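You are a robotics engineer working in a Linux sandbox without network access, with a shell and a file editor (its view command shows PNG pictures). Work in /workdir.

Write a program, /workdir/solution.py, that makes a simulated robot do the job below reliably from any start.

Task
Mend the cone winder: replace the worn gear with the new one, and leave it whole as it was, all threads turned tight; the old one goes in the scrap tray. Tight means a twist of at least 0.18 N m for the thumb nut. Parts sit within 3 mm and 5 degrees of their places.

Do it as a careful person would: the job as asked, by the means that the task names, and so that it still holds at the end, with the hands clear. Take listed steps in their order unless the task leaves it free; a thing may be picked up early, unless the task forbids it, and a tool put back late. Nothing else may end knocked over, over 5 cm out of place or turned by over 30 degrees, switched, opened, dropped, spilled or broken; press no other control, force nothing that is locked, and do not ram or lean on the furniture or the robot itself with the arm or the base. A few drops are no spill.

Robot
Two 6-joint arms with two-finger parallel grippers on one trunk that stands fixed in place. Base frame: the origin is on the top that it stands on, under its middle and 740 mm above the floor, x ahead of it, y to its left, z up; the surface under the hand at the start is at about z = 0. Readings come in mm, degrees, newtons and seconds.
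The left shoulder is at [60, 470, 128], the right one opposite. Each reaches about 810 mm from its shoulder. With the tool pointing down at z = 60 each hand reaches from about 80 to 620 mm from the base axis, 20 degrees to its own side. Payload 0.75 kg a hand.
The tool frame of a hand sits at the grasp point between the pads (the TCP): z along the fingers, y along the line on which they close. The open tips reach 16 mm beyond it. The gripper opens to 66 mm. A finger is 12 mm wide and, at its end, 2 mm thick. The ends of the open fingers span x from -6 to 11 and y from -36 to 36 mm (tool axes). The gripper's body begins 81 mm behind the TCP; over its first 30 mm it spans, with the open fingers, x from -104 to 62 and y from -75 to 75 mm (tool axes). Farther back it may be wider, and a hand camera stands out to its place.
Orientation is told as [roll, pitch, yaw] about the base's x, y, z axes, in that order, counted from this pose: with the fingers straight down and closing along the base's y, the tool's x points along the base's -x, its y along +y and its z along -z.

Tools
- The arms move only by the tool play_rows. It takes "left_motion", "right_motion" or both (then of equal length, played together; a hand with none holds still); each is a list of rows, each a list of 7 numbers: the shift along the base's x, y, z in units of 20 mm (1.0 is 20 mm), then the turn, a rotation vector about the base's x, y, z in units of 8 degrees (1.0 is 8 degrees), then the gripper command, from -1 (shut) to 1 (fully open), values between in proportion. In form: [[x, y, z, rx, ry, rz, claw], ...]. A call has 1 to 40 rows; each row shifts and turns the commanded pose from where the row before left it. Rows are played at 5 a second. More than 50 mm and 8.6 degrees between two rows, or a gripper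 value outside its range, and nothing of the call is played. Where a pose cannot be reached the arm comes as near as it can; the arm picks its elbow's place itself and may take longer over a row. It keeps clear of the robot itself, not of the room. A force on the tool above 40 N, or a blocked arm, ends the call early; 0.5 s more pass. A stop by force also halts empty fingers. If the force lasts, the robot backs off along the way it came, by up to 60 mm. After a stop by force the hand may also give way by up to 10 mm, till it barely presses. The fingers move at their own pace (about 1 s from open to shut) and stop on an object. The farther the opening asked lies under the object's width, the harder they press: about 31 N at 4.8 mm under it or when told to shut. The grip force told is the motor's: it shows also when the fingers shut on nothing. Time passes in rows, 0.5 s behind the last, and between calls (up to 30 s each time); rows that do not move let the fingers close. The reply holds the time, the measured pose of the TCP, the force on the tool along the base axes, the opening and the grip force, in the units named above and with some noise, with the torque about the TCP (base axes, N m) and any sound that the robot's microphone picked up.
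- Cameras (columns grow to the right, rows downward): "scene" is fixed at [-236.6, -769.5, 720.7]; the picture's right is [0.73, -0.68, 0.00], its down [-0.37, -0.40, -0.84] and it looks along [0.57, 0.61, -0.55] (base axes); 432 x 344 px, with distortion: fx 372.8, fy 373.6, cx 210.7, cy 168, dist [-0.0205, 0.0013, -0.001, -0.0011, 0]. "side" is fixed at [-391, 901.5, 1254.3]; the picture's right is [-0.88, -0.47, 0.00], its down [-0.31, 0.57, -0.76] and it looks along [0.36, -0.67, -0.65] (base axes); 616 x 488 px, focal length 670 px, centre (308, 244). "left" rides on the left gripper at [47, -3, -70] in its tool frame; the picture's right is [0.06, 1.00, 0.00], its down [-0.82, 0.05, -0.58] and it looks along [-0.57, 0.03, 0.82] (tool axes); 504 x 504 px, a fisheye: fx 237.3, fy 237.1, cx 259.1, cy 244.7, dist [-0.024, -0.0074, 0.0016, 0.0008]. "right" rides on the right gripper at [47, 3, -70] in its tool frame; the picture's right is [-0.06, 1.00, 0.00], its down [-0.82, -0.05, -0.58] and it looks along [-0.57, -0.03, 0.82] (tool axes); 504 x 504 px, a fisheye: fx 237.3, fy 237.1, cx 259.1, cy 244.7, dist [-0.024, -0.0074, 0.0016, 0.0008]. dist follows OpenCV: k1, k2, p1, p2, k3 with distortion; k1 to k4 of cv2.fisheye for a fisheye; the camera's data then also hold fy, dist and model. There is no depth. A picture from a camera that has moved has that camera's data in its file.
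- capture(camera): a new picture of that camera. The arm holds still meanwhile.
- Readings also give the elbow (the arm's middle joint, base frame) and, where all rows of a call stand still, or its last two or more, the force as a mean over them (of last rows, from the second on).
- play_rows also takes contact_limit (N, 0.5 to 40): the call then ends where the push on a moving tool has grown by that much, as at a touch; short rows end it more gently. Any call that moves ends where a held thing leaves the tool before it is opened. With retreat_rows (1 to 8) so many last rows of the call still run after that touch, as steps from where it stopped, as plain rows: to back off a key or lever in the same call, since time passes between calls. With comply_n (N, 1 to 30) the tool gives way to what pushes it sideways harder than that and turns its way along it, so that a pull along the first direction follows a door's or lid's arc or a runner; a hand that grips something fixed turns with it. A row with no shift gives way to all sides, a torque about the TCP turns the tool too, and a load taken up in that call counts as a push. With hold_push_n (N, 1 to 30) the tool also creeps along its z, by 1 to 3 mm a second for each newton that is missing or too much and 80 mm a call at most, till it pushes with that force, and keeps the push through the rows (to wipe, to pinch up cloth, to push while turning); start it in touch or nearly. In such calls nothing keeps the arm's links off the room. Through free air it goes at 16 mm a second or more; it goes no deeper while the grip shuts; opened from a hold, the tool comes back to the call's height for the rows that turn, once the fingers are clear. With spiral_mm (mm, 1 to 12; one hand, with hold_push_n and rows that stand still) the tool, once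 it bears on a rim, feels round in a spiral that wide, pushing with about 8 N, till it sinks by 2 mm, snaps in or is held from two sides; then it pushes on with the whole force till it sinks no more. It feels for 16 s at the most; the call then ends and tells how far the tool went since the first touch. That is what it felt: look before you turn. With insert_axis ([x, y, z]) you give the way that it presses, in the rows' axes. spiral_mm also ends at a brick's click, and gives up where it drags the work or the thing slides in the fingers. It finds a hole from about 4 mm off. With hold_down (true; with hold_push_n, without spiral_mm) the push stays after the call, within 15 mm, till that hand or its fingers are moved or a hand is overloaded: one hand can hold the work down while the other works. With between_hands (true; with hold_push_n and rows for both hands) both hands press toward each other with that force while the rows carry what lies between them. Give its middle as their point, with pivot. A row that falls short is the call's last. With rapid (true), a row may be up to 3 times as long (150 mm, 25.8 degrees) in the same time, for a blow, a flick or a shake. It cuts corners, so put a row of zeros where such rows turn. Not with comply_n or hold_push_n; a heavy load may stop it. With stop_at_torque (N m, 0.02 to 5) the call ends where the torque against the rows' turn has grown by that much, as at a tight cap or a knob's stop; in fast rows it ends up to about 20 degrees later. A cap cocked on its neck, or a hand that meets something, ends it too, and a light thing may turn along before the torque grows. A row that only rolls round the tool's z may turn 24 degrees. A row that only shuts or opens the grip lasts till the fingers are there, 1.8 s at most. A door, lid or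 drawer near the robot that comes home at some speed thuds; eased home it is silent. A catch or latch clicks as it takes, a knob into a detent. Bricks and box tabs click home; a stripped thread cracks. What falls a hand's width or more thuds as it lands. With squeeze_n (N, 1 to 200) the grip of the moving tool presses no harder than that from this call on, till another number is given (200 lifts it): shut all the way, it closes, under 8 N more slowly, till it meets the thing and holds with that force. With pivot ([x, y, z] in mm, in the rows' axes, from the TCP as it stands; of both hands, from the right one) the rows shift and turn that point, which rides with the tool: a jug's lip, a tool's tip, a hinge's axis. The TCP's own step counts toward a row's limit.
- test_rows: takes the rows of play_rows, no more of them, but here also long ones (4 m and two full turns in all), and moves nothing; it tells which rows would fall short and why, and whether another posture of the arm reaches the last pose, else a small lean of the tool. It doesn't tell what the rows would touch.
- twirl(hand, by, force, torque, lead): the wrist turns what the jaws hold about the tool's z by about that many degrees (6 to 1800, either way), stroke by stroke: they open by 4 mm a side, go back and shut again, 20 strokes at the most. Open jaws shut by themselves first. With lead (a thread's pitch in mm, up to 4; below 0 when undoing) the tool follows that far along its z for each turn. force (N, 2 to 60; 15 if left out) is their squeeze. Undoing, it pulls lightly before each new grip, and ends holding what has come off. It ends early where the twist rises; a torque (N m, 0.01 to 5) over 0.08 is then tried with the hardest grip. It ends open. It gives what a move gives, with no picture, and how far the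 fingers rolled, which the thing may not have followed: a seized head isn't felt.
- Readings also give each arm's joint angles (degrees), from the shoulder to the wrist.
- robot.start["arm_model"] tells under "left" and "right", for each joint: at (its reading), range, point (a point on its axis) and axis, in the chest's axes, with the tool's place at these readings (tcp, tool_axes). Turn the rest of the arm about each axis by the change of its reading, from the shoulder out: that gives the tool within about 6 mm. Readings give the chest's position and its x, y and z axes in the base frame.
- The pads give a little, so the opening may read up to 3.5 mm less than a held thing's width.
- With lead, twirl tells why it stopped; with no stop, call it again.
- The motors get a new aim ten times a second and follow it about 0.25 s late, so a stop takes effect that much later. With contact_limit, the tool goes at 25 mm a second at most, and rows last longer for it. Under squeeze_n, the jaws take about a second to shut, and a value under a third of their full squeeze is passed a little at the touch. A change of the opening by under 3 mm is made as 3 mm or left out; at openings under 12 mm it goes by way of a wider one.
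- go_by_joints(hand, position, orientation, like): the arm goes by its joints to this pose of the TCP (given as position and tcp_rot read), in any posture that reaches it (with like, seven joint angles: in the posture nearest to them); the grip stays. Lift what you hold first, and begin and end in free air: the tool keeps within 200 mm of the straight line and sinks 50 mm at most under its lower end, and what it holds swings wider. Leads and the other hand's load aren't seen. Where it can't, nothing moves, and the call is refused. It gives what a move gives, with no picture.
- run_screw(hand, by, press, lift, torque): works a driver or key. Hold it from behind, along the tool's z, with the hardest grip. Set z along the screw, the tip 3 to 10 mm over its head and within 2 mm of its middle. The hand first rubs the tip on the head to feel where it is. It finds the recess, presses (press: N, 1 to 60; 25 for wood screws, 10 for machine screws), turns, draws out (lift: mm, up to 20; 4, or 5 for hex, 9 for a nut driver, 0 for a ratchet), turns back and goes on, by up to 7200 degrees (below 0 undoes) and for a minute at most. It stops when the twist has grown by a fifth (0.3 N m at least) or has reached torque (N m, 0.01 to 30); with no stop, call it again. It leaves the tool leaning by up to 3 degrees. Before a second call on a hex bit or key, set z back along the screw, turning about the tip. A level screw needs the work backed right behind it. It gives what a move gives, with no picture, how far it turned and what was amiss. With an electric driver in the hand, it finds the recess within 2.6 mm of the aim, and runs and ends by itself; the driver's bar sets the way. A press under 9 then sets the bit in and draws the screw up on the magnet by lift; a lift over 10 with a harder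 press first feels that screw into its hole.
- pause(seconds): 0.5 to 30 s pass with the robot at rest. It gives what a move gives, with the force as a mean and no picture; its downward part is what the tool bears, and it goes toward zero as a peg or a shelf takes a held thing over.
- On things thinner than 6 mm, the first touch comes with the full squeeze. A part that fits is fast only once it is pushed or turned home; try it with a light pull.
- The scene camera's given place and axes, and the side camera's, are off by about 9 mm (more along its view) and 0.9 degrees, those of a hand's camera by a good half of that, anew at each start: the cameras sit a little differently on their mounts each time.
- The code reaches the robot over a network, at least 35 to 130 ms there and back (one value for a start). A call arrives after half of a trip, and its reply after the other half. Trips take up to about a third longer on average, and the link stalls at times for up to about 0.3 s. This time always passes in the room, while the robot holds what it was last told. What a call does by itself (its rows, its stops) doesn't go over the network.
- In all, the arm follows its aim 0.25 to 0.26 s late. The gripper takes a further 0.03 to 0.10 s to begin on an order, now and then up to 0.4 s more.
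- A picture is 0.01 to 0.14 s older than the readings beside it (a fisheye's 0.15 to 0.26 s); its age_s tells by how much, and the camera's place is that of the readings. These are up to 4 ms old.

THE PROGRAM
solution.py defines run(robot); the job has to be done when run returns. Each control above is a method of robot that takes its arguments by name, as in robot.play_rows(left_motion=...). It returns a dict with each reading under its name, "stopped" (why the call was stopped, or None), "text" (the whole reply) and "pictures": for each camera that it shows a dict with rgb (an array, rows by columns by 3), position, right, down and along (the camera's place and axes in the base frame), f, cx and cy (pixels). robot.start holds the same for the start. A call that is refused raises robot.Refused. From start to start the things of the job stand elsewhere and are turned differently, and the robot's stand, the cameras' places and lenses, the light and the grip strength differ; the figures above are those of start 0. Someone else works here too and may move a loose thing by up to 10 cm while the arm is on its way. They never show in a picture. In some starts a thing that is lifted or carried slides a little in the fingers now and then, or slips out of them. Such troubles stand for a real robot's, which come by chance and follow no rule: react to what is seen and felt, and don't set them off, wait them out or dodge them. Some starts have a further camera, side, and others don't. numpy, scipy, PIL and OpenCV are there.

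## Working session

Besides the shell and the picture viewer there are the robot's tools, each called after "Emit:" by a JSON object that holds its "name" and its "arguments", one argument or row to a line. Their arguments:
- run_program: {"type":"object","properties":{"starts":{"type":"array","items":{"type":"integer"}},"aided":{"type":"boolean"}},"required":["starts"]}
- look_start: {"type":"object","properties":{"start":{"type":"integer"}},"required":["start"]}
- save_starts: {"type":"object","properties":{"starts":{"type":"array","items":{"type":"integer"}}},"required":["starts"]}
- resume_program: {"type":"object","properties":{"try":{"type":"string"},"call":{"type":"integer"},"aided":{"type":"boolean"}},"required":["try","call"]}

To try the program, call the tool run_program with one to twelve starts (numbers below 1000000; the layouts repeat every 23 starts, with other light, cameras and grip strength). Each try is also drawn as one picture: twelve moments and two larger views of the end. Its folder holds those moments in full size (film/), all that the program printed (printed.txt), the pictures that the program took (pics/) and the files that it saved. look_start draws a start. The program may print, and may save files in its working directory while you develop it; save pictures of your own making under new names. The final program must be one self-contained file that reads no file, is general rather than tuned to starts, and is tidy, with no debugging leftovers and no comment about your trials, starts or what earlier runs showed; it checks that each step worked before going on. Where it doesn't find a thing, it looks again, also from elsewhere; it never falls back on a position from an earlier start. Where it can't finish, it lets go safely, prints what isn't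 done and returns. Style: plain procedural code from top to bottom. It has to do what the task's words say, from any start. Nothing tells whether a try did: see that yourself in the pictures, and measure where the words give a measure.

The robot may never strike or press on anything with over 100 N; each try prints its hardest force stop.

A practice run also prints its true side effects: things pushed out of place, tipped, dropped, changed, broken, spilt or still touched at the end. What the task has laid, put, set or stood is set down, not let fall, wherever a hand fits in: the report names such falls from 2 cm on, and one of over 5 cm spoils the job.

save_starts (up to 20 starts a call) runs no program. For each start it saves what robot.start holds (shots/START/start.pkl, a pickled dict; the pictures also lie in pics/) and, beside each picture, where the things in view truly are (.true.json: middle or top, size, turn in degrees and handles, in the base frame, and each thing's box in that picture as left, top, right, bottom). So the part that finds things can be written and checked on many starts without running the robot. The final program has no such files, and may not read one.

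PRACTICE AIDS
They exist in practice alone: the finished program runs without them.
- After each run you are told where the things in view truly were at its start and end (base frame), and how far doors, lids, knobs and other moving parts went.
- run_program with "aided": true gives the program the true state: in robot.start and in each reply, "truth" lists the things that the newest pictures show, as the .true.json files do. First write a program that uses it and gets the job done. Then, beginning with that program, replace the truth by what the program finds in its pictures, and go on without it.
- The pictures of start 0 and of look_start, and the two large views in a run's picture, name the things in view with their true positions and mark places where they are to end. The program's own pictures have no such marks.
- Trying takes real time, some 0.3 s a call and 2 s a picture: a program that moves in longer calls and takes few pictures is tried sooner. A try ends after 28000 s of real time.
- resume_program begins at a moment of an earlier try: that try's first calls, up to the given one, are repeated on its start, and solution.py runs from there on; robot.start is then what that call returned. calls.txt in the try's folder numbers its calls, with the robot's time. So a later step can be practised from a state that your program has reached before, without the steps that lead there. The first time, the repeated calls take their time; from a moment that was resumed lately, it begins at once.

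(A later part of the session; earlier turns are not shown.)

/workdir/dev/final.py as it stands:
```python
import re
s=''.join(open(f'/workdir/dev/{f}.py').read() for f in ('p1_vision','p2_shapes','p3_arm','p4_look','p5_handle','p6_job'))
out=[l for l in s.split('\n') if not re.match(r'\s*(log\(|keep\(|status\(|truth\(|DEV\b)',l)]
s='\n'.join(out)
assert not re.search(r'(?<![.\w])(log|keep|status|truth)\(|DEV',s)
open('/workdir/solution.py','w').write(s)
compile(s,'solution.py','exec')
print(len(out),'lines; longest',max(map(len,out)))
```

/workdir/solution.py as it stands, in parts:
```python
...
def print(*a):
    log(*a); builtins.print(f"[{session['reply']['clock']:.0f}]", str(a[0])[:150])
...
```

```bash
cd /workdir; for s in 617 618 619 616; do echo "== $s"; sed -n '/STEP 10 /,/STEP 11 /p' runs/059_start$s/log.txt | grep -v "\] \(look\|travel\|trim\|STATE\|STEP\)" | cut -c1-150; done
```

```text
== 617
[577] grip bridge 249 0.98 [ 0.04 -0.02 -0.17 -0.03  0.34 -0.08] 1
[586] grip bridge 210 0.85 [ 0.06  0.    0.02 -0.02  0.04  0.  ] 1
[589] grip bridge 217 0.88 [-0.09  0.01  0.08 -0.01 -0.03 -0.01] 1
[596] over bridge [-0.24  0.1  22.93 -0.17  0.08  0.08]
[597] sunk bridge [-0.1   0.3  15.06  0.52  0.31  0.08] [-1.2  2.1 -0.3]
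[600] in 8.5 left [ 0.95 24.2  82.85] [ 0.07  0.03 90.2 ] F [-1.9, 6.6, 19.4] M [0.25, 0.17, 0.02] w 29.2 32.8 None []
[600] Mishap: the bridge does not go down
[606] grip bridge 182 0.75 [ 0.46  0.01 -1.22 -0.02  2.24  0.03] 3
[607] grip bridge 201 0.83 [-0.14 -0.05 -0.73 -0.03  1.74 -0.1 ] 5
[612] grip bridge 210 0.87 [-0.14  0.   -0.01 -0.02  0.06 -0.  ] 5
[614] over bridge [ 0.15 -0.5  23.44 -0.5  -0.14  0.07]
[616] sunk bridge [-0.04 -0.21 16.29  0.19  0.19  0.09] [-0.8  1.2 -0.7]
[619] in 8.4 left [ 0.83 23.14 82.63] [ 3.25 -3.25 90.17] F [-2.2, 4.4, 18.0] M [0.17, 0.16, -0.02] w 29.2 33.1 None []
[619] Mishap: the bridge does not go down
[624] grip bridge 204 0.86 [ 0.02 -0.01 -1.82 -0.03  3.69 -0.02] 8
[626] grip bridge 200 0.84 [-0.05  0.01 -0.16 -0.02  0.45 -0.02] 9
[629] grip bridge 205 0.86 [-0.   -0.    0.03 -0.03  0.    0.  ] 9
[642] over bridge [ 0.2  -0.74 22.97 -0.44  0.27  0.06]
[643] sunk bridge [-0.43 -0.29 14.25  0.45  0.51 -0.11] [-1.1  1.8 -2.1]
[646] in -0.1 left [ 0.62 22.39 74.05] [ 6.67 -6.92 89.81] F [0.4, -1.6, 9.7] M [0.15, 0.24, 0.0] w 29.2 32.9 None []
[649] seated bridge 178 0.97 [ 0.7  -0.23  0.72 -0.15  0.46 -0.09]
== 618
[571] grip bridge 262 0.99 [-0.03  0.01  0.02  0.02 -0.12  0.02] 0
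[580] grip bridge 239 0.88 [-0.01 -0.01 -0.02 -0.01  0.04  0.01] 0
[584] grip bridge 236 0.88 [-0.   -0.01 -0.04  0.    0.01  0.01] 0
[589] over bridge [-0.02  0.04 22.59 -0.13  0.2   0.1 ]
[590] sunk bridge [-0.27  0.63 16.75  0.38  0.39  0.1 ] [ 0.4 -0.8  0.1]
[593] in 8.6 left [ 0.19 25.19 83.02] [-0.21  0.49 89.92] F [-2.9, 5.9, 20.5] M [0.21, 0.18, 0.03] w 29.3 33.3 None []
[593] Mishap: the bridge does not go down
[599] grip bridge 237 0.88 [ 0.17  0.05 -1.71 -0.06  3.65  0.07] 4
[601] grip bridge 234 0.88 [-0.04  0.   -0.06 -0.06  0.1  -0.01] 4
[606] grip bridge 242 0.9 [-0.01  0.   -0.   -0.05  0.    0.  ] 4
[611] over bridge [ 0.33 -0.56 24.34 -0.61 -0.02  0.21]
[613] sunk bridge [-0.13 -0.06 14.11  0.51  0.45  0.15] [-1.2  3.4 -2.5]
[616] in 8.7 left [-0.03 24.16 82.92] [ 2.45 -2.48 89.98] F [-1.9, 5.4, 19.4] M [0.24, 0.13, 0.02] w 29.3 32.9 None []
[616] Mishap: the bridge does not go down
[621] grip bridge 234 0.9 [ 0.06  0.02 -1.74 -0.03  3.61  0.04] 7
[623] grip bridge 242 0.91 [-0.04  0.   -0.08 -0.    0.09 -0.  ] 7
[628] grip bridge 230 0.88 [ 0.05 -0.   -0.03 -0.03  0.   -0.01] 7
[630] over bridge [-0.02 -0.78 24.8  -0.52  0.05 -0.12]
[632] sunk bridge [-0.44 -0.67 14.53  0.29  0.42 -0.17] [ 0.   1.8 -0.7]
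[634] in -0.1 left [-0.21 23.04 74.22] [ 6.12 -5.86 89.96] F [-1.2, -1.1, 15.3] M [0.26, 0.16, 0.1] w 29.3 32.7 None []
[638] seated bridge 192 0.98 [ 0.52 -0.23  0.29 -0.11  0.33  0.18]
== 619
[595] grip bridge 259 1.0 [ 0.    0.01  0.01 -0.    0.01  0.03] 0
[605] grip bridge 229 0.86 [-0.    0.01  0.03  0.    0.05 -0.02] 0
[610] grip bridge 238 0.9 [ 0.   -0.    0.02  0.01 -0.    0.01] 0
[617] over bridge [ 0.02 -0.51 25.13 -0.51 -0.24  0.24]
[619] sunk bridge [ 0.1  -0.29 15.14  0.46  0.21  0.24] [-1.1  2.7 -1.3]
[622] in 8.3 left [ 0.96 23.69 82.81] [-0.27  0.42 89.81] F [-2.6, 7.8, 21.0] M [0.25, 0.03, -0.03] w 29.4 33.0 None []
[622] Mishap: the bridge does not go down
[627] grip bridge 233 0.88 [ 0.1   0.   -1.91 -0.01  3.82  0.  ] 4
[629] grip bridge 225 0.86 [ 0.01  0.   -0.03  0.01  0.07 -0.  ] 4
[634] grip bridge 225 0.87 [-0.01 -0.   -0.01 -0.   -0.01 -0.  ] 4
[644] over bridge [ 0.07  0.01 23.   -0.11  0.15 -0.22]
[646] sunk bridge [-0.22  0.24 14.82  0.57  0.39 -0.29] [-0.3  0.8 -1.9]
[648] in 0.3 left [ 0.72 23.55 74.63] [ 3.1  -2.68 89.96] F [-1.5, 2.2, 10.0] M [0.24, -0.07, 0.0] w 29.4 33.1 None []
[652] seated bridge 175 0.95 [ 0.62 -0.08  0.46 -0.12  0.38  0.05]
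== 616
[562] grip bridge 265 0.99 [ 0.05  0.03 -0.14 -0.01  0.3   0.07] 0
[572] grip bridge 225 0.86 [-0.01 -0.   -0.01  0.    0.07 -0.  ] 0
[576] grip bridge 238 0.92 [ 0.03 -0.    0.    0.02 -0.02 -0.  ] 0
[580] over bridge [ 0.31 -0.36 23.37 -0.18 -0.24 -0.16]
[581] sunk bridge [-0.02  0.6  17.17  0.36  0.12 -0.16] [-0.7 -1.5  0.2]
[584] in 0.1 left [-0.02 25.53 76.09] [-0.07 -0.19 89.82] F [0.1, 1.5, 11.3] M [0.22, 0.19, -0.02] w 29.3 33.5 None []
[587] seated bridge 148 0.87 [ 0.09 -0.06  0.11 -0.01  0.07  0.08]
```

```bash
cd /workdir && sed -n '/STEP 6 /,/STEP 8 /p' runs/059_start612/log.txt | grep -v "\] \(look\|travel\|trim\|STATE\)" | awk -F'[][]' '$2>400' | cut -c1-160 | head -70
```

```text
[402] pull left [-0.36  2.29 95.83] [-1.62 -0.45 99.27] F [4.5, -9.4, -7.5] M [0.13, 0.11, -0.01] w 25.5 33.3 None []
[409] nut at 102 0.98 [0.16 0.16 7.27 0.12 0.   0.  ] 7.0
[424] shut nut left [-1.34  1.59 95.71] [ -0.66   0.43 131.07] F [0.8, 0.2, -0.3] M [-0.09, 0.03, -0.02] w 25.5 32.9 None []
[428] twisted left [-0.8  -1.81 96.34] [  -0.78   -1.75 -119.52] F [-1.2, 2.2, 0.9] M [0.2, 0.04, -0.02] w 25.5 32.8 None []
[430] pull left [-0.8  -1.71 96.24] [  -0.79   -1.75 -119.72] F [3.5, -9.3, -7.6] M [0.12, -0.06, 0.0] w 25.5 33.1 None []
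[435] twisted left [ 2.48 -0.18 96.42] [ -0.98  -1.31 -10.74] F [0.0, -2.1, 4.2] M [-0.11, -0.06, 0.0] w 25.2 32.9 None []
[437] pull left [  2.25  -0.31 103.36] [ -1.62  -1.52 -10.95] F [1.2, -0.7, -2.7] M [-0.09, -0.09, -0.02] w 25.2 32.8 None []
[443] Mishap: the left arm was stopped on its way (stopped in row 4 (left hand): the held thing left the tool; the commanded pose is now the measured one)
[461] search seat nut 79 0.86 [0.07 0.01 8.17 0.08 0.   0.  ]
[478] nut at 92 0.88 [ 0.15 -0.16  7.39  0.15  0.    0.  ] 8.2
[488] shut nut left [-2.66  2.86 92.54] [  0.69   0.02 131.86] F [0.8, -3.1, -0.2] M [-0.01, -0.02, -0.03] w 25.8 32.7 None []
[492] Mishap: the nut did not turn (stopped in row 14 (left hand): the held thing left the tool; the commanded pose is now the measured one)
[523] nut at 84 0.81 [ 0.17 -0.05  7.82  0.13  0.    0.  ] 7.0
[536] shut nut left [-0.43  8.25 93.14] [  0.8   -0.03 131.47] F [0.4, -3.0, 0.3] M [0.11, 0.03, -0.03] w 25.5 32.5 None []
[539] twisted left [ 0.32  2.35 93.49] [  -0.95   -1.43 -118.81] F [1.1, -3.4, 4.3] M [0.13, 0.0, -0.02] w 25.5 33.3 None []
[542] pull left [  1.37   2.13 102.64] [  -0.82   -2.72 -118.7 ] F [1.5, -3.7, -1.3] M [0.11, 0.06, 0.04] w 25.5 32.5 None []
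[549] grip nut 81 0.77 [ 0.08 -0.03  0.02 -0.03 -0.03 -0.  ] 1
[555] down nut left [ 83.59 207.27  30.44] [  -0.46   -0.72 -118.73] F [-3.3, 3.5, 10.3] M [0.09, 0.11, 0.03] w 25.5 33.7 None []
[558] STEP 7 take_bridge_off left
[580] shut bridge left [ 1.37 31.02 76.27] [ 0.32  0.1  90.63] F [-0.7, 2.9, 0.5] M [-0.07, -0.03, 0.01] w 29.3 32.6 None []
[585] grip bridge 221 0.96 [ 0.14  0.13  0.08 -0.04 -0.03 -0.08] 0
[590] grip bridge 226 0.96 [-0.    0.01 -0.01 -0.02 -0.01  0.01] 0
[592] down bridge left [145.12 127.95  30.59] [ 0.47  0.03 89.98] F [-1.9, 3.8, 11.4] M [0.04, 0.01, 0.02] w 29.3 33.2 None []
[593] STEP 8 scrap_worn_gear right
```

```bash
cd /workdir && for f in runs/04[89]_start*/printed.txt runs/05[0139]_start*/printed.txt; do grep -c "bridge does not go down" $f; done | sort | uniq -c; cat runs/04[89]_start*/printed.txt runs/05[0139]_start*/printed.txt | sed 's/^\[[0-9]*\] //; s/row [0-9]*/row/' | cut -c1-110 | sort | uniq -c | sort -rn
```

```text
     50 0
      4 1
      2 2
     53 The cone winder is mended, and the worn gear is in the scrap tray.
      8 Mishap: the left arm was stopped on its way (stopped in row (left hand): the held thing left the tool; the com
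      8 Mishap: the bridge does not go down
      5 Mishap: the fingers shut to 43 mm on the head
      3 Looking from elsewhere, as the left hand has no clear way
      2 Mishap: the worn gear is not seen in the tray
      2 Mishap: the new gear is not where it was
      2 Mishap: the fingers shut to 45 mm on the head
      1 Stopped, as the worn gear was not found. Not done: check the tray and take the hands away.
      1 Stopped, as the bridge was not found. Not done: take the bridge off; put the worn gear in the tray; put the ne
      1 Stopped, as it went wrong too often. Not done: take the head off; take the crank off; take the nut off; take t
      1 Mishap: the nut has turned in the fingers
      1 Mishap: the nut did not turn (stopped in row (left hand): the held thing left the tool; the commanded pose is 
      1 Mishap: the left arm was stopped (stopped in row (left hand): the held thing left the tool; the commanded pose
      1 Mishap: the fingers shut to 9 mm on the bridge
      1 Mishap: the fingers shut to 44 mm on the head
      1 Mishap: the crank has turned in the fingers
      1 Looking from elsewhere, as the right hand has no clear way
```

View /workdir/runs/059_start612/film.png

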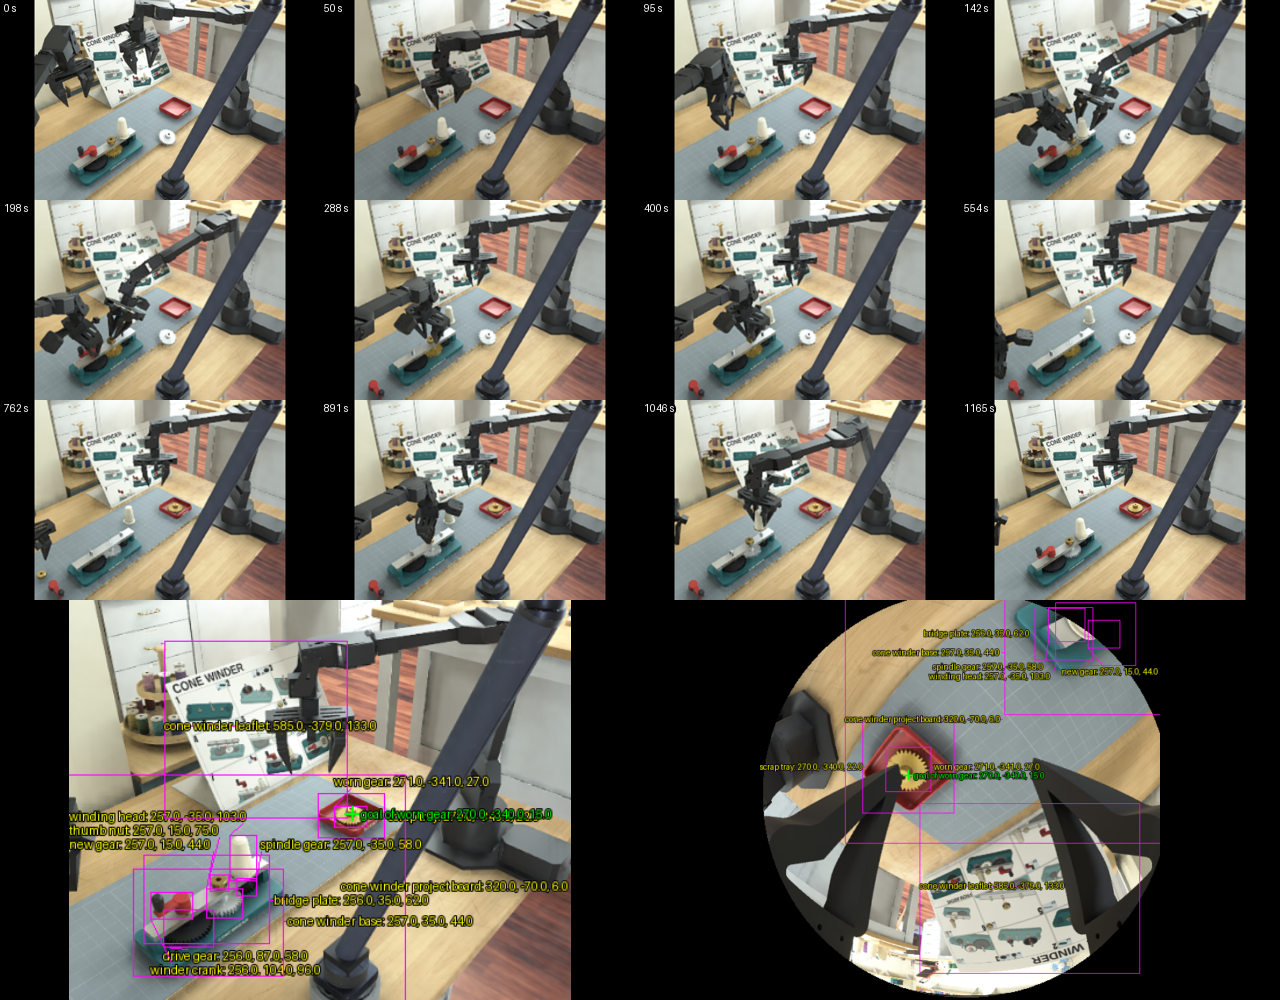

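```bash
cd /workdir && python3 dev/final.py && (python3 -m pyflakes solution.py 2>&1 | head; python3 - <<'EOF'
import ast,re
s=open('/workdir/solution.py').read(); t=ast.parse(s)
names=[n.name for n in t.body if isinstance(n,(ast.FunctionDef,ast.ClassDef))]
for n in t.body:
    if isinstance(n,ast.Assign):
        for x in n.targets: names+=[y.id for y in ast.walk(x) if isinstance(y,ast.Name)]
print('unused:',[n for n in names if len(re.findall(r'\b'+n+r'\b',s))<2])
import builtins
known=set(names)|set(dir(builtins))|{'time','namedtuple','cv2','np','Rotation'}
for f in t.body:
    if isinstance(f,ast.FunctionDef):
        st={y.id for y in ast.walk(f) if isinstance(y,ast.Name) and isinstance(y.ctx,ast.Store)}|{a.arg for a in ast.walk(f) if isinstance(a,ast.arg)}|{g.name for g in ast.walk(f) if isinstance(g,(ast.FunctionDef,ast.ExceptHandler))}
        ld={y.id for y in ast.walk(f) if isinstance(y,ast.Name) and isinstance(y.ctx,ast.Load)}
        if ld-st-known: print('undefined',f.name,ld-st-known)
        u=st-ld-{'_',f.name,None}
        if u: print('unused local',f.name,u)
EOF
grep -nE "open\(|pickle|truth|trial|start[0-9]|DEV|runs/" solution.py; grep -n "print(" solution.py) ; cp solution.py dev/old/final_060.py
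```

```text
1951 lines; longest 126
python3.13: No module named pyflakes
unused: ['run']
1315:        print(f"Looking from elsewhere, as {trouble}")
1907:            print(f"Mishap: {trouble}")
1918:                print(f"While letting go: {trouble}")
1948:            print(f"Stopped, as {trouble}. Not done: " + "; ".join(title for title, *_ in STEPS[number:]) + ".")
1950:    print("The cone winder is mended, and the worn gear is in the scrap tray.")
```

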